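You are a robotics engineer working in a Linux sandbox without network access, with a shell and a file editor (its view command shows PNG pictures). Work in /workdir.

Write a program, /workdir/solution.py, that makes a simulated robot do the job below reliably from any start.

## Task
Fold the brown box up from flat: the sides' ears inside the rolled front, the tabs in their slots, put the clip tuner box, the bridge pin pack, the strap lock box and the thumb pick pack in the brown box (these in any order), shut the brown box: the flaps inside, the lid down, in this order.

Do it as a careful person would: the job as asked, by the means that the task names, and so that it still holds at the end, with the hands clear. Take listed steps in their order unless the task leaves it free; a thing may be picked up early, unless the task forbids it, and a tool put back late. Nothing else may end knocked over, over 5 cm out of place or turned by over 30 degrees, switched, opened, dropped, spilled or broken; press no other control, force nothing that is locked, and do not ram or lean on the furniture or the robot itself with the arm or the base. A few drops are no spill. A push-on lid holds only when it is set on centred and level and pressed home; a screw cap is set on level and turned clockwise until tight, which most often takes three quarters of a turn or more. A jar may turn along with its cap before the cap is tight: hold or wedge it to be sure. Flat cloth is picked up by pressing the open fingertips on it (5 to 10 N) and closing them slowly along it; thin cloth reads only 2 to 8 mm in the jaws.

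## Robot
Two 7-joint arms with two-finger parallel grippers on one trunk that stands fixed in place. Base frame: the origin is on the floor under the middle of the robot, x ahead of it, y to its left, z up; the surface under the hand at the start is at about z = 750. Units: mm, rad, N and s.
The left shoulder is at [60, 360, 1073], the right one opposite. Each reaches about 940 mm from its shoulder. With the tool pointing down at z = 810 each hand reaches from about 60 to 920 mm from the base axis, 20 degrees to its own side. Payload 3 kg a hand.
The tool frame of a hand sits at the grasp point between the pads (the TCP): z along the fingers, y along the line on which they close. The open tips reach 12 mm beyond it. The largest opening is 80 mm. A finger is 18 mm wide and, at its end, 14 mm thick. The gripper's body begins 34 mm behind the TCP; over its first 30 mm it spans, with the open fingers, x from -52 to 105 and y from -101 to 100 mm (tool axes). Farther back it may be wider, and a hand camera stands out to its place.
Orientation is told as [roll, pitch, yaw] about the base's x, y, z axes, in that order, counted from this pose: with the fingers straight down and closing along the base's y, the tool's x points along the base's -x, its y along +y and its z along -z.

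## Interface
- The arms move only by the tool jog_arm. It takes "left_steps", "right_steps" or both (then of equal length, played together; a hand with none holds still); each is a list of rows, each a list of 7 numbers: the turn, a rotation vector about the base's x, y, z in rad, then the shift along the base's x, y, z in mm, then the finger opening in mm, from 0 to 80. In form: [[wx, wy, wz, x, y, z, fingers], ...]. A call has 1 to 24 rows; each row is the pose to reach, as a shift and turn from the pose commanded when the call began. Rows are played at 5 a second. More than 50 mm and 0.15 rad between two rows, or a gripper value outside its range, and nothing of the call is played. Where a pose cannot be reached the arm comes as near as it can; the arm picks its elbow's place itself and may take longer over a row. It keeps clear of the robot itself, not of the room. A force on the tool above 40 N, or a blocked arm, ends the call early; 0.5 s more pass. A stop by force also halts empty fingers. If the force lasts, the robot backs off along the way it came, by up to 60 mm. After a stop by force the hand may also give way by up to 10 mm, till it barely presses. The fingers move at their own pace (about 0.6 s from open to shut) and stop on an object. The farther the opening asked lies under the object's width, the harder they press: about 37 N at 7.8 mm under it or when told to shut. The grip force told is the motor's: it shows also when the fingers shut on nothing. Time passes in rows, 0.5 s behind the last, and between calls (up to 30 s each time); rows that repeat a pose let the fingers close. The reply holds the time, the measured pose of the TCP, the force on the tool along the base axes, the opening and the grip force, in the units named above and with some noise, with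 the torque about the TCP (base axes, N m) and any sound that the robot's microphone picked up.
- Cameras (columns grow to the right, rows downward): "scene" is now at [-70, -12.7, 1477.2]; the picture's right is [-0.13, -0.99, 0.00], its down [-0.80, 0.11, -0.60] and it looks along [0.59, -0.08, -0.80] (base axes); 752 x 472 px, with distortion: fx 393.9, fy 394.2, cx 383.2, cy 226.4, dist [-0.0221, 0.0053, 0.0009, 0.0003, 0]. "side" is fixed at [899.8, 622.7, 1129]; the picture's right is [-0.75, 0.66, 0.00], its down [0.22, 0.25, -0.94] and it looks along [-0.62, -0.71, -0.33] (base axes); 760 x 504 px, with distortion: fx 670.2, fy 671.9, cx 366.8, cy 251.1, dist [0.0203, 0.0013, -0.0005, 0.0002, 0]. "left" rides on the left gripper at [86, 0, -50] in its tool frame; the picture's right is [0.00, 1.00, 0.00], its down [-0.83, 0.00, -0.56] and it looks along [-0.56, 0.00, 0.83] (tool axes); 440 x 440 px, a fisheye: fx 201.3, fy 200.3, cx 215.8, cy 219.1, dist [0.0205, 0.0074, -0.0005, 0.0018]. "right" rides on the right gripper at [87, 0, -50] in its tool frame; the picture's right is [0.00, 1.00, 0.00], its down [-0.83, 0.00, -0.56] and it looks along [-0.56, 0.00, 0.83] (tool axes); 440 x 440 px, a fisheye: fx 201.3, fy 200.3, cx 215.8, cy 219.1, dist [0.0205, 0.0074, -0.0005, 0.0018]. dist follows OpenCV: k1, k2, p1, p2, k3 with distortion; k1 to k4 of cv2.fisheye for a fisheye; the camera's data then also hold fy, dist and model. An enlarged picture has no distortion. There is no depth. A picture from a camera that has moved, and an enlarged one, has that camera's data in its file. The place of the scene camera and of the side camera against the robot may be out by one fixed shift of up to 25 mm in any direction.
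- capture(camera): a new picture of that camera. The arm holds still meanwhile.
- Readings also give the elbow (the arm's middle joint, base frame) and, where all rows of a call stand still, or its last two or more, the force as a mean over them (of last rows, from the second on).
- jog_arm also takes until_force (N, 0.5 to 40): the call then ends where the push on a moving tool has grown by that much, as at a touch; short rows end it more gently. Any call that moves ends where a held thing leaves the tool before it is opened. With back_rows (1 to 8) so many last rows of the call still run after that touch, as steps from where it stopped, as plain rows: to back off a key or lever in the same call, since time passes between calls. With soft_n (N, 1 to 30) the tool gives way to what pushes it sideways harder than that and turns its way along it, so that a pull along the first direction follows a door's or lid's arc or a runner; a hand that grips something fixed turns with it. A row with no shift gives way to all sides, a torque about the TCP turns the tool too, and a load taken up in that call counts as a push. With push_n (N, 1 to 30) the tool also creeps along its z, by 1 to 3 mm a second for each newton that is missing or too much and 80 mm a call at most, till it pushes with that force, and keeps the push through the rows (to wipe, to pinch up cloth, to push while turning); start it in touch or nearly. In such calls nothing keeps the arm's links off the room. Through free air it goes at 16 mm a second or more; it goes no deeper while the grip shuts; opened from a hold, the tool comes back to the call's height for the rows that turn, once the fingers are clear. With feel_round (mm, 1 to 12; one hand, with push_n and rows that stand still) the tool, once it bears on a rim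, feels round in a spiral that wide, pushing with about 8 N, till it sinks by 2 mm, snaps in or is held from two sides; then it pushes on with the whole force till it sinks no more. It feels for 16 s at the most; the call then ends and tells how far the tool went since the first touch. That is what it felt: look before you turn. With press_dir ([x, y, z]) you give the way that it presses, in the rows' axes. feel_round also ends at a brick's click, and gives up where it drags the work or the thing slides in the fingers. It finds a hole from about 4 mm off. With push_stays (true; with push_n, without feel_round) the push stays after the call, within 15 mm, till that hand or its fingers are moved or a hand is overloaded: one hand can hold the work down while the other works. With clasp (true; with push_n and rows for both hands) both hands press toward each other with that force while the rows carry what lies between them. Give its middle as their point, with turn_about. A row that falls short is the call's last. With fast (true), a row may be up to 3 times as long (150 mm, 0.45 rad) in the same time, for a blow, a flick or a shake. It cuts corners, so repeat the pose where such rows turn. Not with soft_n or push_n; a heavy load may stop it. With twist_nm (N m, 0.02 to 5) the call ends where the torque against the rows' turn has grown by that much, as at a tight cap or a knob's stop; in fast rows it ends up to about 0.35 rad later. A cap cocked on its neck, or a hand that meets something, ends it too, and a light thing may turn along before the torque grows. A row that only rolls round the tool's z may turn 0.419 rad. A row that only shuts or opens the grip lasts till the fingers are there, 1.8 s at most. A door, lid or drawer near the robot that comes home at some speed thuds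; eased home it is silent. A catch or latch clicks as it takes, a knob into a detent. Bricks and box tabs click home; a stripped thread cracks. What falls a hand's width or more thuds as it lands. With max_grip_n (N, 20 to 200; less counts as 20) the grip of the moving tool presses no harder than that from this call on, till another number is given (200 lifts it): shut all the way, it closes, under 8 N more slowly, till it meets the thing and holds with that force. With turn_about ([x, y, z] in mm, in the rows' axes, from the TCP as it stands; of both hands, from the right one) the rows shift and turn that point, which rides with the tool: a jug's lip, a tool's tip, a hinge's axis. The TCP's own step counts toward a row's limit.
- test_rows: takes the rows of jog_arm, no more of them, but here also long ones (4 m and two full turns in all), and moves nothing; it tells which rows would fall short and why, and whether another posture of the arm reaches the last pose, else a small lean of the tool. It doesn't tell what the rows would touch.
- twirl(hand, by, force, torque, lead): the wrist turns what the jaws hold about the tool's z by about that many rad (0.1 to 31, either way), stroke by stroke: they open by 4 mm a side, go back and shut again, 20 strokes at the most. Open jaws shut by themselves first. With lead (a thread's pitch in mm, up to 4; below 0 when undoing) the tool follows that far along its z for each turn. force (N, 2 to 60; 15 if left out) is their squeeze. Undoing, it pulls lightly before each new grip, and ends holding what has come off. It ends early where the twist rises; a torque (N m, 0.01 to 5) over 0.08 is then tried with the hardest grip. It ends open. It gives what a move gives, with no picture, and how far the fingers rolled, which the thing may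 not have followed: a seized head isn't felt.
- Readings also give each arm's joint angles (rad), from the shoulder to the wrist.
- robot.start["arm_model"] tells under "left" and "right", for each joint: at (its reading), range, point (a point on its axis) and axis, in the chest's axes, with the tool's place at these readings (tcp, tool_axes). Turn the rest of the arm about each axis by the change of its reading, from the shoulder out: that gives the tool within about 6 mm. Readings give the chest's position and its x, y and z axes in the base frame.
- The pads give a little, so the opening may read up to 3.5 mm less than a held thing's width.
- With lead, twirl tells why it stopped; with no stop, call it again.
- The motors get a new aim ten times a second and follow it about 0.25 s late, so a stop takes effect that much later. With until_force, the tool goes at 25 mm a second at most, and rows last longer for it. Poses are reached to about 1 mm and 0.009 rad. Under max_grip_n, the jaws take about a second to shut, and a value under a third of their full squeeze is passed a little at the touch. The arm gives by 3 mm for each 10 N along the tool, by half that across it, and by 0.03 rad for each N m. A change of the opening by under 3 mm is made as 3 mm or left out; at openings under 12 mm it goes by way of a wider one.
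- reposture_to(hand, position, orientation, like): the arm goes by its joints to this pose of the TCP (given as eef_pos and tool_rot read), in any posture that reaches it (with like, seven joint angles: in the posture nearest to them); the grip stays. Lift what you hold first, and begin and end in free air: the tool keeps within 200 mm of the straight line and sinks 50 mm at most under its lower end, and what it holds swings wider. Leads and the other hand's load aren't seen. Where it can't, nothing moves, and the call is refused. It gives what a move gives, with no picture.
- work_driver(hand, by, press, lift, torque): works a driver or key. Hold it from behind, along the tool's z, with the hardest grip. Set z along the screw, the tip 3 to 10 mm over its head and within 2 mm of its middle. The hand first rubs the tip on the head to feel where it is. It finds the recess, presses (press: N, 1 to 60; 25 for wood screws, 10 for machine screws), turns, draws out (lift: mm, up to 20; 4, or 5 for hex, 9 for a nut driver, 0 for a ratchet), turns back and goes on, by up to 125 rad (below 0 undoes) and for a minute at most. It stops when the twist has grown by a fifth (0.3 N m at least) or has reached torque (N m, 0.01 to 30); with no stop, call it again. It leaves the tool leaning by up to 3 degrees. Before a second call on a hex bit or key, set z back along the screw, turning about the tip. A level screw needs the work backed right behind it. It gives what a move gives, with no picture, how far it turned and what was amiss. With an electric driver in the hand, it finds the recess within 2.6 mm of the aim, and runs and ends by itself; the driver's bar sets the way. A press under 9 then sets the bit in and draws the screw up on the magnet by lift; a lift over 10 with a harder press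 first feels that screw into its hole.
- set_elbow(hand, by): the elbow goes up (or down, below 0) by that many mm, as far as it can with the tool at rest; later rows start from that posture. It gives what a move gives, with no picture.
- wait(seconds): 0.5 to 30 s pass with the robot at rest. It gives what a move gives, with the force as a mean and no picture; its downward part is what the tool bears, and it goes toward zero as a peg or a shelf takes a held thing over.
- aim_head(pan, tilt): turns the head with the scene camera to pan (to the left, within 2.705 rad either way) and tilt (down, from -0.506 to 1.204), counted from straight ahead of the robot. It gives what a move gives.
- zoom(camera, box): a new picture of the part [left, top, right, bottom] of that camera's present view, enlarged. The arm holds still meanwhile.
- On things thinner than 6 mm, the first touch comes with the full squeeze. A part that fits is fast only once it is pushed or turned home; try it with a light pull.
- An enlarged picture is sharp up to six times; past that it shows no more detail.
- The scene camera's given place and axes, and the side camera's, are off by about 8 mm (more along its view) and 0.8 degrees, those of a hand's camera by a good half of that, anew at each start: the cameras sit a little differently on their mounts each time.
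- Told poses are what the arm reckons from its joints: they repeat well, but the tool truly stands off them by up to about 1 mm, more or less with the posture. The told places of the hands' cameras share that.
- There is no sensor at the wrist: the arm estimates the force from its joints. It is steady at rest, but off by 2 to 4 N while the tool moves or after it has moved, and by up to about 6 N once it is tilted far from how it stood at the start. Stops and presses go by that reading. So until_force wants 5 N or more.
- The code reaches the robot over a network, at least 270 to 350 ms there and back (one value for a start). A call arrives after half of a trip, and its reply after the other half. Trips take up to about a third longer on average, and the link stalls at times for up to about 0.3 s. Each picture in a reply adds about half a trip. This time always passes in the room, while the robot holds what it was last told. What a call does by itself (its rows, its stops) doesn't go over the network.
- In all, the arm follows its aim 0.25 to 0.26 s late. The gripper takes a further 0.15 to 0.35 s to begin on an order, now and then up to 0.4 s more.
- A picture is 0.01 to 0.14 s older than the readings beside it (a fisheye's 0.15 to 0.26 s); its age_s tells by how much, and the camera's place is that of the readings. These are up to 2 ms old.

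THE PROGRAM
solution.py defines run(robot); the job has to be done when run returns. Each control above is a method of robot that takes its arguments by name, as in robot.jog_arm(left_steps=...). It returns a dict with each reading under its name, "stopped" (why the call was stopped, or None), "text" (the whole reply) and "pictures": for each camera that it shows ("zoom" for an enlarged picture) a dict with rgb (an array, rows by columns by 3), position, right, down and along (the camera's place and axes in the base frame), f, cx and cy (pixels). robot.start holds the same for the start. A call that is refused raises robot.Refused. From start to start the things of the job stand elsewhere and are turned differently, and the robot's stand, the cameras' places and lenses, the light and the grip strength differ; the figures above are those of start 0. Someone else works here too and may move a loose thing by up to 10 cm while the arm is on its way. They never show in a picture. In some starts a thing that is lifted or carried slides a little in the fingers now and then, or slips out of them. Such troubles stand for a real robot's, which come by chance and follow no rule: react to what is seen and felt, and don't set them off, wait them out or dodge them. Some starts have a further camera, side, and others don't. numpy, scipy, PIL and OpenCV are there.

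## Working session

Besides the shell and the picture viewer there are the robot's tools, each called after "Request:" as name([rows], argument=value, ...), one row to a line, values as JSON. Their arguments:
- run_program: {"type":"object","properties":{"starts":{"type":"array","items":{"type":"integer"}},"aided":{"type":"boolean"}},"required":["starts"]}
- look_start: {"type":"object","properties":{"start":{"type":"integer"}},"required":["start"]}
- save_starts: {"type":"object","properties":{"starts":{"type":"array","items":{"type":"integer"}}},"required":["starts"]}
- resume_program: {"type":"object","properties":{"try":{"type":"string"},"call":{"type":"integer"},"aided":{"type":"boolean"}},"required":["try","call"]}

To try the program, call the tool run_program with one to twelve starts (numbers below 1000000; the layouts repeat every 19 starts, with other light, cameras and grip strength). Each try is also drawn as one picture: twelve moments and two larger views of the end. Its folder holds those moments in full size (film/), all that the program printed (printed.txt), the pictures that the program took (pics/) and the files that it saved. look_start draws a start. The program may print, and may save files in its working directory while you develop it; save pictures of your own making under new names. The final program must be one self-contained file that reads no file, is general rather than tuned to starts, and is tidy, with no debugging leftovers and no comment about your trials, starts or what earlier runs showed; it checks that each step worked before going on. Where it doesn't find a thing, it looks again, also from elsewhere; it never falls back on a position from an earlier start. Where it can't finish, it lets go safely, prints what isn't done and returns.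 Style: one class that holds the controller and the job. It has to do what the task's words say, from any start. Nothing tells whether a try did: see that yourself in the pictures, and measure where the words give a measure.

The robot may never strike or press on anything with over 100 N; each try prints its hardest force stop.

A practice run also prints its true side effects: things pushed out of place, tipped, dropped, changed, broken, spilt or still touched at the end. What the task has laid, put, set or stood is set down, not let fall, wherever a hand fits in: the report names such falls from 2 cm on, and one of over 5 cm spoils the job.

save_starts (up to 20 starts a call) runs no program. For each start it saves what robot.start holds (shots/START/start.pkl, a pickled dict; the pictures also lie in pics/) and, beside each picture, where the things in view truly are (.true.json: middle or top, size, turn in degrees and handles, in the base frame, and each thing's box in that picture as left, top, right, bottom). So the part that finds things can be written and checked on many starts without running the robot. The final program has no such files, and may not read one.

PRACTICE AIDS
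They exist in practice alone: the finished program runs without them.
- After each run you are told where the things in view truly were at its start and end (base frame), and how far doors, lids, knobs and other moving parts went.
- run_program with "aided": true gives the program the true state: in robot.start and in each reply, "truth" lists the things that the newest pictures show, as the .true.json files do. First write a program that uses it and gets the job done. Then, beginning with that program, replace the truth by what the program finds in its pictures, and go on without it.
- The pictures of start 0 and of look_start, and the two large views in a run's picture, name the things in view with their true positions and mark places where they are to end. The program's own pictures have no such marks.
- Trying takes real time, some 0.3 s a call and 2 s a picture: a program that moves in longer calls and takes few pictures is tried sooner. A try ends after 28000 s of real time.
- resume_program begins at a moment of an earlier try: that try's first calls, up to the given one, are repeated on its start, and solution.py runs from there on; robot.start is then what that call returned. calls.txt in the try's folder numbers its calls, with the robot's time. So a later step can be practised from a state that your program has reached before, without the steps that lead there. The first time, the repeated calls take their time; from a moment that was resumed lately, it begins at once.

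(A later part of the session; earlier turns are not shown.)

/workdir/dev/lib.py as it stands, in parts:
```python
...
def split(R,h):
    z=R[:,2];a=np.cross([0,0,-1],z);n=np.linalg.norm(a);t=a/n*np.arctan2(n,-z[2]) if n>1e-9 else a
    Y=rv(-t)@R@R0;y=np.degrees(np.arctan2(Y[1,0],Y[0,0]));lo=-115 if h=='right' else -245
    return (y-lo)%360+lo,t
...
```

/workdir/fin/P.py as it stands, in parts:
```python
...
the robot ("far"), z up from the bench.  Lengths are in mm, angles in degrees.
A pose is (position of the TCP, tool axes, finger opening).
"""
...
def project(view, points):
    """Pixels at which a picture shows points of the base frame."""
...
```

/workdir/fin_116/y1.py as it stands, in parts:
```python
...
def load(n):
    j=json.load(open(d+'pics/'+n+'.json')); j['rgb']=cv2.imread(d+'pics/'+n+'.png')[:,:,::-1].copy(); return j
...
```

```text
truly, parts that move: brown box lid flap turns from 90 (shut) to 0 (open) degrees: 0 at the start, 0 to 117.8 on the way, 86.4 at the end; largest hex key turns from 0 (shut) to 180 (open) degrees: -0 at the start, -0 to -0 on the way, -0 at the end; brown box right lid wing turns from 90 (shut) to 0 (open) degrees: 0 at the start, -0.1 to 169.1 on the way, 90 at the end; second hex key turns from 0 (shut) to 180 (open) degrees: -0 at the start, -0 to -0 on the way, -0 at the end; brown box lid turns from 90 (shut) to 0 (open) degrees: -0 at the start, -2.6 to 93.5 on the way, 93.5 at the end; third hex key turns from 0 (shut) to 180 (open) degrees: -0 at the start, -0 to -0 on the way, -0 at the end; smallest hex key turns from 0 (shut) to 180 (open) degrees: -0 at the start, -0 to -0 on the way, -0 at the end; brown box right front ear turns from 90 (shut) to 0 (open) degrees: -0 at the start, -60.4 to 90 on the way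, 89.6 at the end

start 269: the program ran to its end; ended at 699 s after 335 calls; force stops 0; side effects: none; picture: runs/120_start269/film.png
truly, at the start (base frame, mm): brown box middle [463.0, -100.0, 751.0], turned 7.0 degrees; clip tuner box middle [407.0, -337.0, 759.0], turned 97.0 degrees; brown box inside top [463.0, -99.0, 753.0], turned 7.0 degrees; bridge pin pack middle [366.0, 343.0, 758.0], turned -100.0 degrees; strap lock box middle [547.0, -382.0, 759.0], turned -87.0 degrees; thumb pick pack middle [468.0, 337.0, 758.0], turned -64.0 degrees; brown box inner wall middle [483.0, -272.0, 751.0], turned to 0.0 degrees (shut 90.0, open 0.0); brown box wall top middle [480.0, -244.0, 751.0], turned to -0.0 degrees (shut 90.0, open 0.0); brown box right front ear middle [570.0, -206.0, 751.0], turned to -0.0 degrees (shut 90.0, open 0.0); cross screwdriver middle [645.0, 220.0, 765.0], turned -97.0 degrees; brown box front wall middle [476.0, -216.0, 751.0], turned to -0.0 degrees (shut 90.0, open 0.0); largest hex key middle [727.0, 230.0, 765.0], turned to -0.0 degrees (shut 0.0, open 180.0); second hex key middle [733.0, 236.0, 765.0], turned to -0.0 degrees (shut 0.0, open 180.0); third hex key middle [737.0, 241.0, 765.0], turned to -0.0 degrees (shut 0.0, open 180.0); smallest hex key middle [741.0, 247.0, 765.0], turned to -0.0 degrees (shut 0.0, open 180.0); folding hex key set middle [735.0, 230.0, 761.0], turned -78.0 degrees
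truly, at the end (base frame, mm): brown box middle [464.0, -110.0, 751.0], turned 1.0 degrees; clip tuner box middle [443.0, -142.0, 762.0], turned 0.0 degrees; brown box inside top [464.0, -108.0, 753.0], turned 1.0 degrees; bridge pin pack middle [502.0, -135.0, 761.0], turned -92.0 degrees; strap lock box middle [487.0, -67.0, 762.0], turned -178.0 degrees; thumb pick pack middle [432.0, -75.0, 761.0], turned -92.0 degrees; brown box wall top middle [466.0, -198.0, 802.0], turned to 88.0 degrees (shut 90.0, open 0.0); brown box right front ear middle [505.0, -197.0, 777.0], turned to 89.6 degrees (shut 90.0, open 0.0); brown box front wall middle [466.0, -202.0, 777.0], turned to 89.4 degrees (shut 90.0, open 0.0); brown box inner wall middle [466.0, -194.0, 777.0], turned to 91.2 degrees (shut 90.0, open 0.0); brown box lid flap middle [465.0, -190.0, 775.0], turned to 85.8 degrees (shut 90.0, open 0.0); brown box left front ear middle [426.0, -199.0, 777.0], turned to 89.6 degrees (shut 90.0, open 0.0); cross screwdriver middle [645.0, 220.0, 765.0], turned -97.0 degrees; brown box lid middle [464.0, -103.0, 799.0], turned to 94.0 degrees (shut 90.0, open 0.0); brown box right side middle [533.0, -108.0, 777.0], turned to 89.8 degrees (shut 90.0, open 0.0); brown box right lid wing middle [528.0, -104.0, 779.0], turned to 90.0 degrees (shut 90.0, open 0.0)
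truly, parts that move: brown box inner wall turns from 90 (shut) to 0 (open) degrees: 0 at the start, 0 to 103.4 on the way, 91.2 at the end; brown box wall top turns from 90 (shut) to 0 (open) degrees: -0 at the start, -0 to 97.9 on the way, 88 at the end; brown box right front ear turns from 90 (shut) to 0 (open) degrees: -0 at the start, -54.6 to 90 on the way, 89.6 at the end; brown box front wall turns from 90 (shut) to 0 (open) degrees: -0 at the start, -0.1 to 90.5 on the way, 89.4 at the end; largest hex key turns from 0 (shut) to 180 (open) degrees: -0 at the start, -0 to -0 on the way, -0 at the end; second hex key turns from 0 (shut) to 180 (open) degrees: -0 at the start, -0 to -0 on the way, -0 at the end; third hex key turns from 0 (shut) to 180 (open) degrees: -0 at the start, -0 to -0 on the way, -0 at the end; smallest hex key turns from 0 (shut) to 180 (open) degrees: -0 at the start, -0 to -0 on the way, -0 at the end

start 270: the program ran to its end; ended at 761 s after 356 calls; force stops 0; side effects: none; picture: runs/120_start270/film.png
truly, at the start (base frame, mm): brown box middle [405.0, -122.0, 751.0], turned -8.0 degrees; clip tuner box middle [350.0, -391.0, 759.0], turned -67.0 degrees; brown box inside top [405.0, -120.0, 753.0], turned -8.0 degrees; bridge pin pack middle [314.0, 287.0, 758.0], turned -81.0 degrees; strap lock box middle [472.0, -397.0, 759.0], turned -11.0 degrees; thumb pick pack middle [420.0, 306.0, 758.0], turned -63.0 degrees; cross screwdriver middle [595.0, 170.0, 765.0], turned -97.0 degrees; brown box right lid wing middle [519.0, 96.0, 751.0], turned to 0.0 degrees (shut 90.0, open 0.0); largest hex key middle [676.0, 181.0, 765.0], turned to -0.0 degrees (shut 0.0, open 180.0); second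 hex key middle [682.0, 186.0, 765.0], turned to -0.0 degrees (shut 0.0, open 180.0); third hex key middle [687.0, 192.0, 765.0], turned to -0.0 degrees (shut 0.0, open 180.0); brown box lid middle [435.0, 104.0, 751.0], turned to 0.0 degrees (shut 90.0, open 0.0); folding hex key set middle [685.0, 180.0, 761.0], turned -78.0 degrees; smallest hex key middle [691.0, 198.0, 765.0], turned to -0.0 degrees (shut 0.0, open 180.0); felt polishing block middle [680.0, 20.0, 763.0], turned -18.0 degrees; brown box right front ear middle [482.0, -251.0, 751.0], turned to -0.0 degrees (shut 90.0, open 0.0)
truly, at the end (base frame, mm): brown box middle [436.0, -101.0, 751.0], turned 1.0 degrees; clip tuner box middle [412.0, -134.0, 762.0], turned 180.0 degrees; brown box inside top [436.0, -100.0, 753.0], turned 1.0 degrees; bridge pin pack middle [471.0, -131.0, 761.0], turned -90.0 degrees; strap lock box middle [461.0, -61.0, 762.0], turned 1.0 degrees; thumb pick pack middle [402.0, -65.0, 761.0], turned -89.0 degrees; brown box wall top middle [436.0, -190.0, 802.0], turned to 88.5 degrees (shut 90.0, open 0.0); brown box right front ear middle [476.0, -189.0, 777.0], turned to 89.6 degrees (shut 90.0, open 0.0); brown box front wall middle [436.0, -193.0, 777.0], turned to 89.4 degrees (shut 90.0, open 0.0); brown box inner wall middle [436.0, -186.0, 777.0], turned to 90.7 degrees (shut 90.0, open 0.0); brown box lid flap middle [436.0, -182.0, 776.0], turned to 85.5 degrees (shut 90.0, open 0.0); brown box left front ear middle [396.0, -190.0, 777.0], turned to 89.6 degrees (shut 90.0, open 0.0); cross screwdriver middle [595.0, 170.0, 765.0], turned -97.0 degrees; brown box lid middle [435.0, -94.0, 799.0], turned to 94.2 degrees (shut 90.0, open 0.0); brown box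 right side middle [505.0, -101.0, 777.0], turned to 89.9 degrees (shut 90.0, open 0.0); brown box right lid wing middle [500.0, -96.0, 779.0], turned to 89.7 degrees (shut 90.0, open 0.0)
truly, parts that move: brown box right lid wing turns from 90 (shut) to 0 (open) degrees: 0 at the start, -0.1 to 171.5 on the way, 89.7 at the end; largest hex key turns from 0 (shut) to 180 (open) degrees: -0 at the start, -0 to -0 on the way, -0 at the end; second hex key turns from 0 (shut) to 180 (open) degrees: -0 at the start, -0 to -0 on the way, -0 at the end; third hex key turns from 0 (shut) to 180 (open) degrees: -0 at the start, -0 to -0 on the way, -0 at the end; brown box lid turns from 90 (shut) to 0 (open) degrees: 0 at the start, -3.3 to 94.2 on the way, 94.2 at the end; smallest hex key turns from 0 (shut) to 180 (open) degrees: -0 at the start, -0 to -0 on the way, -0 at the end; brown box right front ear turns from 90 (shut) to 0 (open) degrees: -0 at the start, -59.5 to 90 on the way, 89.6 at the end; brown box front wall turns from 90 (shut) to 0 (open) degrees: -0 at the start, -0.1 to 90.5 on the way, 89.4 at the end

start 271: the program ran to its end; ended at 792 s after 370 calls; force stops 2, the hardest at 42 N; side effects: marker was pushed out of place; picture: runs/120_start271/film.png
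truly, at the start (base frame, mm): brown box middle [330.0, 4.0, 751.0], turned -17.0 degrees; clip tuner box middle [317.0, -297.0, 759.0], turned -78.0 degrees; brown box inside top [330.0, 6.0, 753.0], turned -17.0 degrees; bridge pin pack middle [290.0, 462.0, 758.0], turned -162.0 degrees; strap lock box middle [409.0, -273.0, 759.0], turned -159.0 degrees; thumb pick pack middle [458.0, 434.0, 758.0], turned -90.0 degrees; microfibre cloth middle [637.0, -202.0, 753.0], its own corners [[502.0, -90.0, 753.0], [523.0, -328.0, 754.0], [764.0, -309.0, 753.0], [743.0, -71.0, 753.0]], 100% lying open; marker pen middle [535.0, 40.0, 759.0], turned -99.0 degrees; cork mat middle [755.0, 30.0, 752.0], turned -90.0 degrees; felt oiling block middle [612.0, 80.0, 763.0], turned 18.0 degrees; largest hex key middle [626.0, 331.0, 765.0], turned to -0.0 degrees (shut 0.0, open 180.0); second hex key middle [632.0, 336.0, 765.0], turned to -0.0 degrees (shut 0.0, open 180.0); third hex key middle [637.0, 342.0, 765.0], turned to -0.0 degrees (shut 0.0, open 180.0); smallest hex key middle [641.0, 348.0, 765.0], turned to -0.0 degrees (shut 0.0, open 180.0); folding hex key set middle [635.0, 330.0, 761.0], turned -78.0 degrees; cross screwdriver middle [545.0, 320.0, 765.0], turned -97.0 degrees
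truly, at the end (base frame, mm): brown box middle [408.0, -59.0, 751.0], turned 0.0 degrees; clip tuner box middle [383.0, -92.0, 762.0], turned 178.0 degrees; brown box inside top [408.0, -57.0, 753.0], turned 0.0 degrees; bridge pin pack middle [441.0, -87.0, 761.0], turned -90.0 degrees; strap lock box middle [430.0, -18.0, 762.0], turned -179.0 degrees; thumb pick pack middle [377.0, -20.0, 761.0], turned -91.0 degrees; brown box wall top middle [408.0, -147.0, 802.0], turned to 88.5 degrees (shut 90.0, open 0.0); brown box right front ear middle [448.0, -147.0, 777.0], turned to 89.6 degrees (shut 90.0, open 0.0); brown box front wall middle [408.0, -150.0, 777.0], turned to 89.4 degrees (shut 90.0, open 0.0); brown box inner wall middle [408.0, -143.0, 777.0], turned to 90.6 degrees (shut 90.0, open 0.0); brown box lid flap middle [408.0, -139.0, 774.0], turned to 85.5 degrees (shut 90.0, open 0.0); cross screwdriver middle [545.0, 320.0, 765.0], turned -97.0 degrees; brown box left front ear middle [369.0, -147.0, 777.0], turned to 89.6 degrees (shut 90.0, open 0.0); brown box lid middle [408.0, -52.0, 798.0], turned to 94.3 degrees (shut 90.0, open 0.0); brown box right side middle [477.0, -58.0, 777.0], turned to 89.9 degrees (shut 90.0, open 0.0); largest hex key middle [626.0, 331.0, 765.0], turned to -0.0 degrees (shut 0.0, open 180.0)
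truly, parts that move: largest hex key turns from 0 (shut) to 180 (open) degrees: -0 at the start, -0 to -0 on the way, -0 at the end; second hex key turns from 0 (shut) to 180 (open) degrees: -0 at the start, -0 to -0 on the way, -0 at the end; third hex key turns from 0 (shut) to 180 (open) degrees: -0 at the start, -0 to -0 on the way, -0 at the end; smallest hex key turns from 0 (shut) to 180 (open) degrees: -0 at the start, -0 to -0 on the way, -0 at the end; brown box lid flap turns from 90 (shut) to 0 (open) degrees: 0 at the start, 0 to 117.9 on the way, 85.5 at the end; brown box right front ear turns from 90 (shut) to 0 (open) degrees: -0 at the start, -60.1 to 90 on the way, 89.6 at the end; brown box front wall turns from 90 (shut) to 0 (open) degrees: -0 at the start, -0.1 to 90.5 on the way, 89.4 at the end; brown box lid turns from 90 (shut) to 0 (open) degrees: 0 at the start, -3.9 to 94.3 on the way, 94.3 at the end
Trouble while trying to fold the near side: stopped in row 15 (right hand): the force on the tool passed its limit at 42 N (the readings are from after the stop); the commanded pose is now the measured one
Trouble while trying to fold the near side: out of reach of the right hand

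start 272: the program ran to its end; ended at 696 s after 314 calls; force stops 0; side effects: none; picture: runs/120_start272/film.png
truly, at the start (base frame, mm): brown box middle [448.0, -22.0, 751.0], turned 26.0 degrees; clip tuner box middle [370.0, -266.0, 759.0], turned -83.0 degrees; brown box inside top [447.0, -20.0, 753.0], turned 26.0 degrees; bridge pin pack middle [451.0, 413.0, 758.0], turned -79.0 degrees; strap lock box middle [536.0, -333.0, 759.0], turned -94.0 degrees; thumb pick pack middle [565.0, 379.0, 758.0], turned 85.0 degrees; brown box right lid wing middle [423.0, 223.0, 751.0], turned to 0.0 degrees (shut 90.0, open 0.0); microfibre cloth middle [737.0, -252.0, 753.0], its own corners [[602.0, -140.0, 753.0], [623.0, -378.0, 754.0], [864.0, -359.0, 753.0], [843.0, -121.0, 753.0]], 100% lying open; cross screwdriver middle [645.0, 270.0, 765.0], turned -97.0 degrees; brown box inner wall middle [523.0, -178.0, 751.0], turned to 0.0 degrees (shut 90.0, open 0.0); brown box right front ear middle [584.0, -87.0, 751.0], turned to -0.0 degrees (shut 90.0, open 0.0); brown box right back ear middle [482.0, 124.0, 751.0], turned to 0.0 degrees (shut 90.0, open 0.0); brown box wall top middle [511.0, -153.0, 751.0], turned to -0.0 degrees (shut 90.0, open 0.0); brown box front wall middle [499.0, -127.0, 751.0], turned to -0.0 degrees (shut 90.0, open 0.0); brown box lid middle [349.0, 184.0, 751.0], turned to -0.0 degrees (shut 90.0, open 0.0); marker pen middle [635.0, -10.0, 759.0], turned -99.0 degrees
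truly, at the end (base frame, mm): brown box middle [461.0, -38.0, 751.0], turned -1.0 degrees; clip tuner box middle [437.0, -69.0, 762.0], turned 180.0 degrees; brown box inside top [461.0, -37.0, 753.0], turned -1.0 degrees; bridge pin pack middle [493.0, -65.0, 761.0], turned -91.0 degrees; strap lock box middle [482.0, 4.0, 762.0], turned 180.0 degrees; thumb pick pack middle [426.0, -1.0, 761.0], turned 91.0 degrees; brown box wall top middle [460.0, -127.0, 802.0], turned to 87.5 degrees (shut 90.0, open 0.0); brown box right front ear middle [500.0, -127.0, 777.0], turned to 89.6 degrees (shut 90.0, open 0.0); brown box front wall middle [460.0, -130.0, 777.0], turned to 89.4 degrees (shut 90.0, open 0.0); brown box inner wall middle [460.0, -123.0, 777.0], turned to 91.7 degrees (shut 90.0, open 0.0); brown box lid flap middle [460.0, -119.0, 775.0], turned to 85.4 degrees (shut 90.0, open 0.0); brown box left front ear middle [420.0, -126.0, 777.0], turned to 89.6 degrees (shut 90.0, open 0.0); cross screwdriver middle [645.0, 270.0, 765.0], turned -97.0 degrees; brown box lid middle [461.0, -31.0, 798.0], turned to 94.4 degrees (shut 90.0, open 0.0); brown box right side middle [530.0, -39.0, 777.0], turned to 89.7 degrees (shut 90.0, open 0.0); brown box right lid wing middle [526.0, -35.0, 778.0], turned to 89.5 degrees (shut 90.0, open 0.0)
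truly, parts that move: brown box right lid wing turns from 90 (shut) to 0 (open) degrees: 0 at the start, -0.1 to 165.7 on the way, 89.5 at the end; brown box inner wall turns from 90 (shut) to 0 (open) degrees: 0 at the start, 0 to 104.3 on the way, 91.7 at the end; brown box right front ear turns from 90 (shut) to 0 (open) degrees: -0 at the start, -61.7 to 90 on the way, 89.6 at the end; brown box right back ear turns from 90 (shut) to 0 (open) degrees: 0 at the start, -57.4 to 91 on the way, 89.5 at the end; brown box wall top turns from 90 (shut) to 0 (open) degrees: -0 at the start, -0 to 97.9 on the way, 87.5 at the end; brown box front wall turns from 90 (shut) to 0 (open) degrees: -0 at the start, -0.1 to 90.5 on the way, 89.4 at the end; brown box lid turns from 90 (shut) to 0 (open) degrees: -0 at the start, -2.8 to 94.4 on the way, 94.4 at the end; brown box left front ear turns from 90 (shut) to 0 (open) degrees: -0 at the start, -72.1 to 155.7 on the way, 89.6 at the end

start 276: the program ran to its end; ended at 877 s after 414 calls; force stops 1, the hardest at 41 N; side effects: none; picture: runs/120_start276/film.png
truly, at the start (base frame, mm): brown box middle [371.0, -71.0, 751.0], turned 18.0 degrees; clip tuner box middle [270.0, -312.0, 759.0], turned -87.0 degrees; brown box inside top [370.0, -70.0, 753.0], turned 18.0 degrees; bridge pin pack middle [370.0, 397.0, 758.0], turned -150.0 degrees; strap lock box middle [412.0, -322.0, 759.0], turned -11.0 degrees; thumb pick pack middle [420.0, 295.0, 758.0], turned -64.0 degrees; cross screwdriver middle [545.0, 270.0, 765.0], turned -97.0 degrees; largest hex key middle [627.0, 280.0, 765.0], turned to -0.0 degrees (shut 0.0, open 180.0); second hex key middle [633.0, 286.0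, 765.0], turned to -0.0 degrees (shut 0.0, open 180.0); third hex key middle [637.0, 292.0, 765.0], turned to -0.0 degrees (shut 0.0, open 180.0); smallest hex key middle [641.0, 297.0, 765.0], turned to -0.0 degrees (shut 0.0, open 180.0); folding hex key set middle [635.0, 280.0, 761.0], turned -78.0 degrees; felt polishing block middle [630.0, 120.0, 763.0], turned -18.0 degrees; brown box inner wall middle [424.0, -236.0, 751.0], turned to 0.0 degrees (shut 90.0, open 0.0); brown box wall top middle [416.0, -209.0, 751.0], turned to -0.0 degrees (shut 90.0, open 0.0); brown box right front ear middle [497.0, -154.0, 751.0], turned to -0.0 degrees (shut 90.0, open 0.0)
truly, at the end (base frame, mm): brown box middle [414.0, -38.0, 751.0], turned 0.0 degrees; clip tuner box middle [388.0, -94.0, 762.0], turned -174.0 degrees; brown box inside top [414.0, -36.0, 753.0], turned 0.0 degrees; bridge pin pack middle [445.0, -73.0, 761.0], turned -85.0 degrees; strap lock box middle [427.0, -3.0, 762.0], turned 7.0 degrees; thumb pick pack middle [374.0, -12.0, 761.0], turned -97.0 degrees; brown box wall top middle [414.0, -126.0, 802.0], turned to 87.7 degrees (shut 90.0, open 0.0); brown box right front ear middle [454.0, -126.0, 776.0], turned to 89.6 degrees (shut 90.0, open 0.0); brown box front wall middle [414.0, -130.0, 777.0], turned to 89.4 degrees (shut 90.0, open 0.0); brown box inner wall middle [414.0, -122.0, 777.0], turned to 91.4 degrees (shut 90.0, open 0.0); brown box left front ear middle [374.0, -126.0, 777.0], turned to 89.6 degrees (shut 90.0, open 0.0); cross screwdriver middle [545.0, 270.0, 765.0], turned -97.0 degrees; brown box right side middle [483.0, -38.0, 777.0], turned to 90.1 degrees (shut 90.0, open 0.0); largest hex key middle [627.0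, 280.0, 765.0], turned to -0.0 degrees (shut 0.0, open 180.0); second hex key middle [633.0, 286.0, 765.0], turned to -0.0 degrees (shut 0.0, open 180.0); guitar pick middle [569.0, 486.0, 752.0], turned -60.0 degrees
truly, parts that move: largest hex key turns from 0 (shut) to 180 (open) degrees: -0 at the start, -0 to -0 on the way, -0 at the end; second hex key turns from 0 (shut) to 180 (open) degrees: -0 at the start, -0 to -0 on the way, -0 at the end; third hex key turns from 0 (shut) to 180 (open) degrees: -0 at the start, -0 to -0 on the way, -0 at the end; smallest hex key turns from 0 (shut) to 180 (open) degrees: -0 at the start, -0 to -0 on the way, -0 at the end; brown box inner wall turns from 90 (shut) to 0 (open) degrees: 0 at the start, 0 to 102.4 on the way, 91.4 at the end; brown box wall top turns from 90 (shut) to 0 (open) degrees: -0 at the start, -0 to 98 on the way, 87.7 at the end; brown box right front ear turns from 90 (shut) to 0 (open) degrees: -0 at the start, -61 to 90 on the way, 89.6 at the end; brown box right lid wing turns from 90 (shut) to 0 (open) degrees: 0 at the start, -0.1 to 170 on the way, 89.9 at the end
Trouble while trying to fold the near side: stopped in row 15 (right hand): the force on the tool passed its limit at 41 N (the readings are from after the stop); the commanded pose is now the measured one
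Not done: shutting the box (could not swing the lid over).

start 283: the program ran to its end; ended at 862 s after 400 calls; force stops 1, the hardest at 40 N; side effects: marker was pushed out of place; picture: runs/120_start283/film.png
truly, at the start (base frame, mm): brown box middle [345.0, 21.0, 751.0], turned -21.0 degrees; clip tuner box middle [332.0, -248.0, 759.0], turned 35.0 degrees; brown box inside top [346.0, 23.0, 753.0], turned -21.0 degrees; bridge pin pack middle [295.0, 448.0, 758.0], turned -106.0 degrees; strap lock box middle [445.0, -291.0, 759.0], turned -102.0 degrees; thumb pick pack middle [387.0, 395.0, 758.0], turned -130.0 degrees; cross screwdriver middle [545.0, 320.0, 765.0], turned -97.0 degrees; largest hex key middle [626.0, 331.0, 765.0], turned to -0.0 degrees (shut 0.0, open 180.0); second hex key middle [632.0, 336.0, 765.0], turned to -0.0 degrees (shut 0.0, open 180.0); third hex key middle [637.0, 342.0, 765.0], turned to -0.0 degrees (shut 0.0, open 180.0); smallest hex key middle [641.0, 348.0, 765.0], turned to -0.0 degrees (shut 0.0, open 180.0); folding hex key set middle [635.0, 330.0, 761.0], turned -78.0 degrees; rusty stripped screw middle [598.0, 453.0, 753.0], turned -49.0 degrees; rusty stripped screw middle [559.0, 469.0, 753.0], turned 39.0 degrees; brown box lid flap middle [463.0, 335.0, 751.0], turned to 0.0 degrees (shut 90.0, open 0.0); brown box right lid wing middle [505.0, 208.0, 751.0], turned to -0.0 degrees (shut 90.0, open 0.0)
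truly, at the end (base frame, mm): brown box middle [414.0, -63.0, 751.0], turned 0.0 degrees; clip tuner box middle [388.0, -97.0, 762.0], turned 0.0 degrees; brown box inside top [414.0, -62.0, 753.0], turned 0.0 degrees; bridge pin pack middle [451.0, -91.0, 761.0], turned -89.0 degrees; strap lock box middle [436.0, -22.0, 762.0], turned -179.0 degrees; thumb pick pack middle [381.0, -27.0, 761.0], turned -90.0 degrees; brown box wall top middle [415.0, -152.0, 802.0], turned to 88.0 degrees (shut 90.0, open 0.0); brown box right front ear middle [455.0, -151.0, 777.0], turned to 89.6 degrees (shut 90.0, open 0.0); brown box front wall middle [415.0, -155.0, 777.0], turned to 89.4 degrees (shut 90.0, open 0.0); brown box inner wall middle [415.0, -148.0, 777.0], turned to 91.2 degrees (shut 90.0, open 0.0); brown box lid flap middle [415.0, -144.0, 776.0], turned to 86.1 degrees (shut 90.0, open 0.0); cross screwdriver middle [544.0, 320.0, 765.0], turned -98.0 degrees; brown box left front ear middle [375.0, -152.0, 777.0], turned to 89.6 degrees (shut 90.0, open 0.0); brown box lid middle [414.0, -57.0, 799.0], turned to 93.7 degrees (shut 90.0, open 0.0); largest hex key middle [626.0, 331.0, 765.0], turned to -0.0 degrees (shut 0.0, open 180.0); brown box right side middle [484.0, -63.0, 777.0], turned to 89.6 degrees (shut 90.0, open 0.0)
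truly, parts that move: largest hex key turns from 0 (shut) to 180 (open) degrees: -0 at the start, -0 to -0 on the way, -0 at the end; second hex key turns from 0 (shut) to 180 (open) degrees: -0 at the start, -0 to -0 on the way, -0 at the end; third hex key turns from 0 (shut) to 180 (open) degrees: -0 at the start, -0 to -0 on the way, -0 at the end; smallest hex key turns from 0 (shut) to 180 (open) degrees: -0 at the start, -0 to -0 on the way, -0 at the end; brown box lid flap turns from 90 (shut) to 0 (open) degrees: 0 at the start, -0.1 to 119.4 on the way, 86.1 at the end; brown box right lid wing turns from 90 (shut) to 0 (open) degrees: -0 at the start, -0.1 to 169.6 on the way, 89.7 at the end; brown box right front ear turns from 90 (shut) to 0 (open) degrees: 0 at the start, -60.6 to 90 on the way, 89.6 at the end; brown box left lid wing turns from 90 (shut) to 0 (open) degrees: 0 at the start, -0.1 to 172 on the way, 93.8 at the end
Trouble while trying to clear the way: stopped in row 1 (right hand): the held thing left the tool; the commanded pose is now the measured one
Trouble while trying to fold the near side: stopped in row 12 (left hand): the force on the tool passed its limit at 40 N (the readings are from after the stop); the commanded pose is now the measured one
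Trouble while trying to pack the clip tuner box: the clip tuner box slipped out

start 290: the program ran to its end; ended at 807 s after 379 calls; force stops 2, the hardest at 44 N; side effects: marker was pushed out of place; picture: runs/120_start290/film.png
truly, at the start (base frame, mm): brown box middle [330.0, 4.0, 751.0], turned -17.0 degrees; clip tuner box middle [317.0, -297.0, 759.0], turned -78.0 degrees; brown box inside top [330.0, 6.0, 753.0], turned -17.0 degrees; bridge pin pack middle [290.0, 462.0, 758.0], turned -162.0 degrees; strap lock box middle [409.0, -273.0, 759.0], turned -159.0 degrees; thumb pick pack middle [458.0, 434.0, 758.0], turned -90.0 degrees; microfibre cloth middle [637.0, -202.0, 753.0], its own corners [[502.0, -90.0, 753.0], [523.0, -328.0, 754.0], [764.0, -309.0, 753.0], [743.0, -71.0, 753.0]], 100% lying open; cross screwdriver middle [545.0, 320.0, 765.0], turned -97.0 degrees; brown box lid flap middle [425.0, 325.0, 751.0], turned to 0.0 degrees (shut 90.0, open 0.0); brown box lid middle [395.0, 223.0, 751.0], turned to 0.0 degrees (shut 90.0, open 0.0); brown box right lid wing middle [476.0, 202.0, 751.0], turned to 0.0 degrees (shut 90.0, open 0.0); largest hex key middle [626.0, 331.0, 765.0], turned to -0.0 degrees (shut 0.0, open 180.0); second hex key middle [632.0, 336.0, 765.0], turned to -0.0 degrees (shut 0.0, open 180.0); third hex key middle [637.0, 342.0, 765.0], turned to -0.0 degrees (shut 0.0, open 180.0); smallest hex key middle [641.0, 348.0, 765.0], turned to -0.0 degrees (shut 0.0, open 180.0); brown box left lid wing middle [315.0, 250.0, 751.0], turned to 0.0 degrees (shut 90.0, open 0.0)
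truly, at the end (base frame, mm): brown box middle [411.0, -57.0, 751.0], turned -1.0 degrees; clip tuner box middle [387.0, -90.0, 762.0], turned 179.0 degrees; brown box inside top [411.0, -56.0, 753.0], turned -1.0 degrees; bridge pin pack middle [449.0, -85.0, 761.0], turned -92.0 degrees; strap lock box middle [436.0, -15.0, 762.0], turned -179.0 degrees; thumb pick pack middle [382.0, -19.0, 761.0], turned -87.0 degrees; brown box wall top middle [410.0, -146.0, 802.0], turned to 87.5 degrees (shut 90.0, open 0.0); brown box right front ear middle [450.0, -146.0, 777.0], turned to 89.6 degrees (shut 90.0, open 0.0); brown box front wall middle [410.0, -149.0, 777.0], turned to 89.4 degrees (shut 90.0, open 0.0); brown box inner wall middle [410.0, -142.0, 777.0], turned to 91.6 degrees (shut 90.0, open 0.0); brown box lid flap middle [410.0, -138.0, 775.0], turned to 86.4 degrees (shut 90.0, open 0.0); cross screwdriver middle [545.0, 320.0, 765.0], turned -97.0 degrees; brown box left front ear middle [370.0, -145.0, 777.0], turned to 89.6 degrees (shut 90.0, open 0.0); brown box lid middle [411.0, -51.0, 798.0], turned to 93.6 degrees (shut 90.0, open 0.0); brown box right side middle [480.0, -58.0, 777.0], turned to 89.7 degrees (shut 90.0, open 0.0); brown box right lid wing middle [476.0, -54.0, 779.0], turned to 90.2 degrees (shut 90.0, open 0.0)
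truly, parts that move: brown box lid flap turns from 90 (shut) to 0 (open) degrees: 0 at the start, -0.1 to 118.7 on the way, 86.4 at the end; brown box lid turns from 90 (shut) to 0 (open) degrees: 0 at the start, -4 to 93.6 on the way, 93.6 at the end; brown box right lid wing turns from 90 (shut) to 0 (open) degrees: 0 at the start, -0.1 to 171.3 on the way, 90.2 at the end; largest hex key turns from 0 (shut) to 180 (open) degrees: -0 at the start, -0 to -0 on the way, -0 at the end; second hex key turns from 0 (shut) to 180 (open) degrees: -0 at the start, -0 to -0 on the way, -0 at the end; third hex key turns from 0 (shut) to 180 (open) degrees: -0 at the start, -0 to -0 on the way, -0 at the end; smallest hex key turns from 0 (shut) to 180 (open) degrees: -0 at the start, -0 to -0 on the way, -0 at the end; brown box left lid wing turns from 90 (shut) to 0 (open) degrees: 0 at the start, -0.1 to 172 on the way, 93.7 at the end
Trouble while trying to fold the near side: stopped in row 13 (right hand): the force on the tool passed its limit at 44 N (the readings are from after the stop); the commanded pose is now the measured one
Trouble while trying to fold the near side: out of reach of the right hand
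Trouble while trying to fold the near side: stopped in row 11 (right hand): the force on the tool passed its limit at 41 N (the readings are from after the stop); the commanded pose is now the measured one
Trouble while trying to pack the bridge pin pack: the bridge pin pack has moved

start 273: the program ran to its end; ended at 838 s after 377 calls; force stops 2, the hardest at 43 N; side effects: none; picture: runs/120_start273/film.png
truly, at the start (base frame, mm): brown box middle [380.0, -32.0, 751.0], turned 13.0 degrees; clip tuner box middle [329.0, -283.0, 759.0], turned -60.0 degrees; brown box inside top [380.0, -30.0, 753.0], turned 13.0 degrees; bridge pin pack middle [331.0, 388.0, 758.0], turned 23.0 degrees; strap lock box middle [520.0, -325.0, 759.0], turned -98.0 degrees; thumb pick pack middle [502.0, 308.0, 758.0], turned -118.0 degrees; microfibre cloth middle [687.0, -252.0, 753.0], its own corners [[552.0, -140.0, 753.0], [573.0, -378.0, 754.0], [814.0, -359.0, 753.0], [793.0, -121.0, 753.0]], 100% lying open; brown box inner wall middle [419.0, -201.0, 751.0], turned to 0.0 degrees (shut 90.0, open 0.0); brown box right lid wing middle [410.0, 213.0, 751.0], turned to 0.0 degrees (shut 90.0, open 0.0); brown box right front ear middle [498.0, -125.0, 751.0], turned to -0.0 degrees (shut 90.0, open 0.0); brown box wall top middle [412.0, -173.0, 751.0], turned to -0.0 degrees (shut 90.0, open 0.0); cross screwdriver middle [595.0, 270.0, 765.0], turned -97.0 degrees; brown box front wall middle [406.0, -146.0, 751.0], turned to -0.0 degrees (shut 90.0, open 0.0); brown box right back ear middle [446.0, 103.0, 751.0], turned to 0.0 degrees (shut 90.0, open 0.0); brown box lid middle [329.0, 191.0, 751.0], turned to 0.0 degrees (shut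 90.0, open 0.0); brown box lid flap middle [305.0, 295.0, 751.0], turned to 0.0 degrees (shut 90.0, open 0.0)
truly, at the end (base frame, mm): brown box middle [435.0, -43.0, 751.0], turned 0.0 degrees; clip tuner box middle [413.0, -76.0, 762.0], turned -180.0 degrees; brown box inside top [435.0, -42.0, 753.0], turned 0.0 degrees; bridge pin pack middle [470.0, -70.0, 761.0], turned 88.0 degrees; strap lock box middle [462.0, -2.0, 762.0], turned -180.0 degrees; thumb pick pack middle [402.0, -7.0, 761.0], turned -89.0 degrees; brown box wall top middle [435.0, -132.0, 802.0], turned to 88.0 degrees (shut 90.0, open 0.0); brown box right front ear middle [475.0, -132.0, 777.0], turned to 89.6 degrees (shut 90.0, open 0.0); brown box front wall middle [435.0, -135.0, 777.0], turned to 89.4 degrees (shut 90.0, open 0.0); brown box inner wall middle [435.0, -128.0, 777.0], turned to 91.2 degrees (shut 90.0, open 0.0); brown box lid flap middle [435.0, -124.0, 775.0], turned to 86.3 degrees (shut 90.0, open 0.0); brown box left front ear middle [395.0, -132.0, 777.0], turned to 89.6 degrees (shut 90.0, open 0.0); cross screwdriver middle [595.0, 270.0, 765.0], turned -97.0 degrees; rusty stripped screw middle [609.0, 419.0, 753.0], turned 39.0 degrees; brown box lid middle [434.0, -37.0, 799.0], turned to 93.6 degrees (shut 90.0, open 0.0); brown box right side middle [504.0, -43.0, 777.0], turned to 89.6 degrees (shut 90.0, open 0.0)
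truly, parts that move: brown box inner wall turns from 90 (shut) to 0 (open) degrees: 0 at the start, 0 to 102.2 on the way, 91.2 at the end; brown box right lid wing turns from 90 (shut) to 0 (open) degrees: 0 at the start, -0.1 to 169.7 on the way, 89.8 at the end; brown box right front ear turns from 90 (shut) to 0 (open) degrees: -0 at the start, -60 to 90 on the way, 89.6 at the end; brown box wall top turns from 90 (shut) to 0 (open) degrees: -0 at the start, -0 to 98.1 on the way, 88 at the end; brown box front wall turns from 90 (shut) to 0 (open) degrees: -0 at the start, -0.1 to 90.5 on the way, 89.4 at the end; brown box right back ear turns from 90 (shut) to 0 (open) degrees: 0 at the start, -57.5 to 91.2 on the way, 90.8 at the end; brown box lid turns from 90 (shut) to 0 (open) degrees: 0 at the start, -2.8 to 93.6 on the way, 93.6 at the end; brown box lid flap turns from 90 (shut) to 0 (open) degrees: 0 at the start, -0.1 to 117.1 on the way, 86.3 at the end
Trouble while trying to clear the way: the clip tuner box slipped out
Trouble while trying to fold the near side: stopped in row 15 (right hand): the force on the tool passed its limit at 43 N (the readings are from after the stop); the commanded pose is now the measured one
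Trouble while trying to fold the front: stopped in row 8 (right hand): the force on the tool passed its limit at 40 N (the readings are from after the stop); the commanded pose is now the measured one

start 274: the program ran to its end; ended at 674 s after 318 calls; force stops 0; side effects: none; picture: runs/120_start274/film.png
truly, at the start (base frame, mm): brown box middle [485.0, -165.0, 751.0], turned 6.0 degrees; clip tuner box middle [469.0, -442.0, 759.0], turned -82.0 degrees; brown box inside top [485.0, -164.0, 753.0], turned 6.0 degrees; bridge pin pack middle [438.0, 317.0, 758.0], turned 7.0 degrees; strap lock box middle [546.0, -430.0, 759.0], turned -75.0 degrees; thumb pick pack middle [619.0, 248.0, 758.0], turned -78.0 degrees; brown box lid middle [460.0, 62.0, 751.0], turned to 0.0 degrees (shut 90.0, open 0.0); brown box right lid wing middle [543.0, 74.0, 751.0], turned to 0.0 degrees (shut 90.0, open 0.0); brown box left lid wing middle [376.0, 56.0, 751.0], turned to 0.0 degrees (shut 90.0, open 0.0); brown box back wall middle [472.0, -49.0, 751.0], turned to -0.0 degrees (shut 90.0, open 0.0); brown box lid flap middle [448.0, 168.0, 751.0], turned to 0.0 degrees (shut 90.0, open 0.0); brown box wall top middle [501.0, -310.0, 751.0], turned to -0.0 degrees (shut 90.0, open 0.0); brown box front wall middle [498.0, -281.0, 751.0], turned to -0.0 degrees (shut 90.0, open 0.0); brown box inner wall middle [504.0, -337.0, 751.0], turned to 0.0 degrees (shut 90.0, open 0.0); brown box right back ear middle [566.0, -39.0, 751.0], turned to 0.0 degrees (shut 90.0, open 0.0); brown box left front ear middle [405.0, -292.0, 751.0], turned to -0.0 degrees (shut 90.0, open 0.0)
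truly, at the end (base frame, mm): brown box middle [464.0, -114.0, 751.0], turned -1.0 degrees; clip tuner box middle [440.0, -146.0, 762.0], turned 178.0 degrees; brown box inside top [464.0, -112.0, 753.0], turned -1.0 degrees; bridge pin pack middle [500.0, -141.0, 761.0], turned 90.0 degrees; strap lock box middle [491.0, -74.0, 762.0], turned 179.0 degrees; thumb pick pack middle [434.0, -77.0, 761.0], turned -95.0 degrees; brown box wall top middle [462.0, -202.0, 802.0], turned to 87.0 degrees (shut 90.0, open 0.0); brown box right front ear middle [502.0, -203.0, 777.0], turned to 89.6 degrees (shut 90.0, open 0.0); brown box front wall middle [462.0, -205.0, 777.0], turned to 89.4 degrees (shut 90.0, open 0.0); brown box inner wall middle [462.0, -198.0, 777.0], turned to 92.2 degrees (shut 90.0, open 0.0); brown box lid flap middle [462.0, -194.0, 777.0], turned to 86.1 degrees (shut 90.0, open 0.0); brown box left front ear middle [422.0, -201.0, 777.0], turned to 89.6 degrees (shut 90.0, open 0.0); brown box lid middle [464.0, -106.0, 800.0], turned to 93.7 degrees (shut 90.0, open 0.0); brown box right side middle [533.0, -115.0, 777.0], turned to 89.8 degrees (shut 90.0, open 0.0); brown box right lid wing middle [528.0, -110.0, 780.0], turned to 89.6 degrees (shut 90.0, open 0.0); brown box left lid wing middle [400.0, -108.0, 780.0], turned to 93.5 degrees (shut 90.0, open 0.0)
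truly, parts that move: brown box lid turns from 90 (shut) to 0 (open) degrees: 0 at the start, -2.9 to 93.7 on the way, 93.7 at the end; brown box right lid wing turns from 90 (shut) to 0 (open) degrees: 0 at the start, -0.1 to 171.9 on the way, 89.6 at the end; brown box left lid wing turns from 90 (shut) to 0 (open) degrees: 0 at the start, -0.2 to 172 on the way, 93.5 at the end; brown box back wall turns from 90 (shut) to 0 (open) degrees: -0 at the start, -0 to 90.5 on the way, 87.6 at the end; brown box lid flap turns from 90 (shut) to 0 (open) degrees: 0 at the start, 0 to 110.1 on the way, 86.1 at the end; brown box wall top turns from 90 (shut) to 0 (open) degrees: -0 at the start, -0 to 97.9 on the way, 87 at the end; brown box front wall turns from 90 (shut) to 0 (open) degrees: -0 at the start, -0.1 to 90.5 on the way, 89.4 at the end; brown box inner wall turns from 90 (shut) to 0 (open) degrees: 0 at the start, 0 to 111.3 on the way, 92.2 at the end
```

```bash
cd /workdir; python3 - <<'EOF'
import glob, json, numpy as np, cv2, sys
sys.path.insert(0,'fin')
from P import *
from PIL import Image
rows=[]
for s in (271,283,290):
    tiles=[]
    for f in sorted(glob.glob(f'runs/120_start{s}/pics/*_right.png'))[1:]:
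        j=json.load(open(f[:-4]+'.json')); p={k:(np.array(v) if isinstance(v,list) else v) for k,v in j.items()}
        if p['position'][2]<900: continue
        rgb=np.array(Image.open(f).convert('RGB')); v={**p,'axes':np.array([p['right'],p['down'],p['along']]).T}
        X,Y=np.meshgrid(np.arange(660,440,-2.),np.arange(150,-90,-2.),indexing='ij')
        uv=project(v,np.stack([X,Y,np.full_like(X,758)],-1)).astype(np.float32)
        t=cv2.remap(rgb,uv[...,0],uv[...,1],cv2.INTER_LINEAR)
        cv2.putText(t,f.split('/')[-1][:3],(2,12),0,.45,(0,255,255),1); tiles.append(t)
    tiles=tiles[:26]; tiles+= [np.zeros_like(tiles[0])]*(26-len(tiles))
    rows+=[np.hstack(tiles[:13]),np.hstack(tiles[13:])]
Image.fromarray(np.vstack(rows)).save('/tmp/marker.png')
EOF
grep -l "marker was" -r runs/*/printed.txt 2>/dev/null | head; tail -75 runs/120_start276/calls.txt | tr '\n' ';' | sed 's/ s jog_arm//g'; ls runs/120_start276/pics | grep png | tail -16 | tr '\n' ' '
```

```text
340 734.4;341 736.0;342 742.1;343 744.3;344 746.8;345 748.7;346 751.2;347 755.6 s reposture_to;348 755.9 s capture;349 756.5 s capture;350 759.2;351 761.4;352 763.0;353 766.8;354 768.6;355 770.4;356 772.2;357 775.4;358 776.6;359 778.2;360 780.8;361 782.2;362 783.9;363 785.6;364 787.3;365 789.4;366 791.3;367 792.6 s reposture_to;368 792.9 s capture;369 793.5 s capture;370 796.4;371 797.6;372 799.2;373 800.3;374 802.7;375 804.7;376 806.7;377 811.5;378 813.1;379 814.6;380 817.2;381 818.8;382 820.4;383 822.4;384 824.2;385 826.2;386 828.4;387 829.8 s reposture_to;388 830.1 s capture;389 830.7 s capture;390 833.4;391 834.6;392 836.2;393 837.2;394 840.1;395 842.6;396 844.6;397 849.4;398 851.1;399 852.5;400 855.1;401 856.8;402 858.4;403 860.4;404 862.2;405 864.3;406 866.4;407 867.8 s reposture_to;408 868.1 s capture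;409 868.6 s capture;410 871.4;411 873.0;412 874.0;413 875.6;414 877.2;349_right.png 351_left.png 361_left.png 362_right.png 364_left.png 374_left.png 378_left.png 379_right.png 395_left.png 396_right.png 416_left.png 417_right.png 437_left.png 438_right.png 458_left.png 459_right.png 
```

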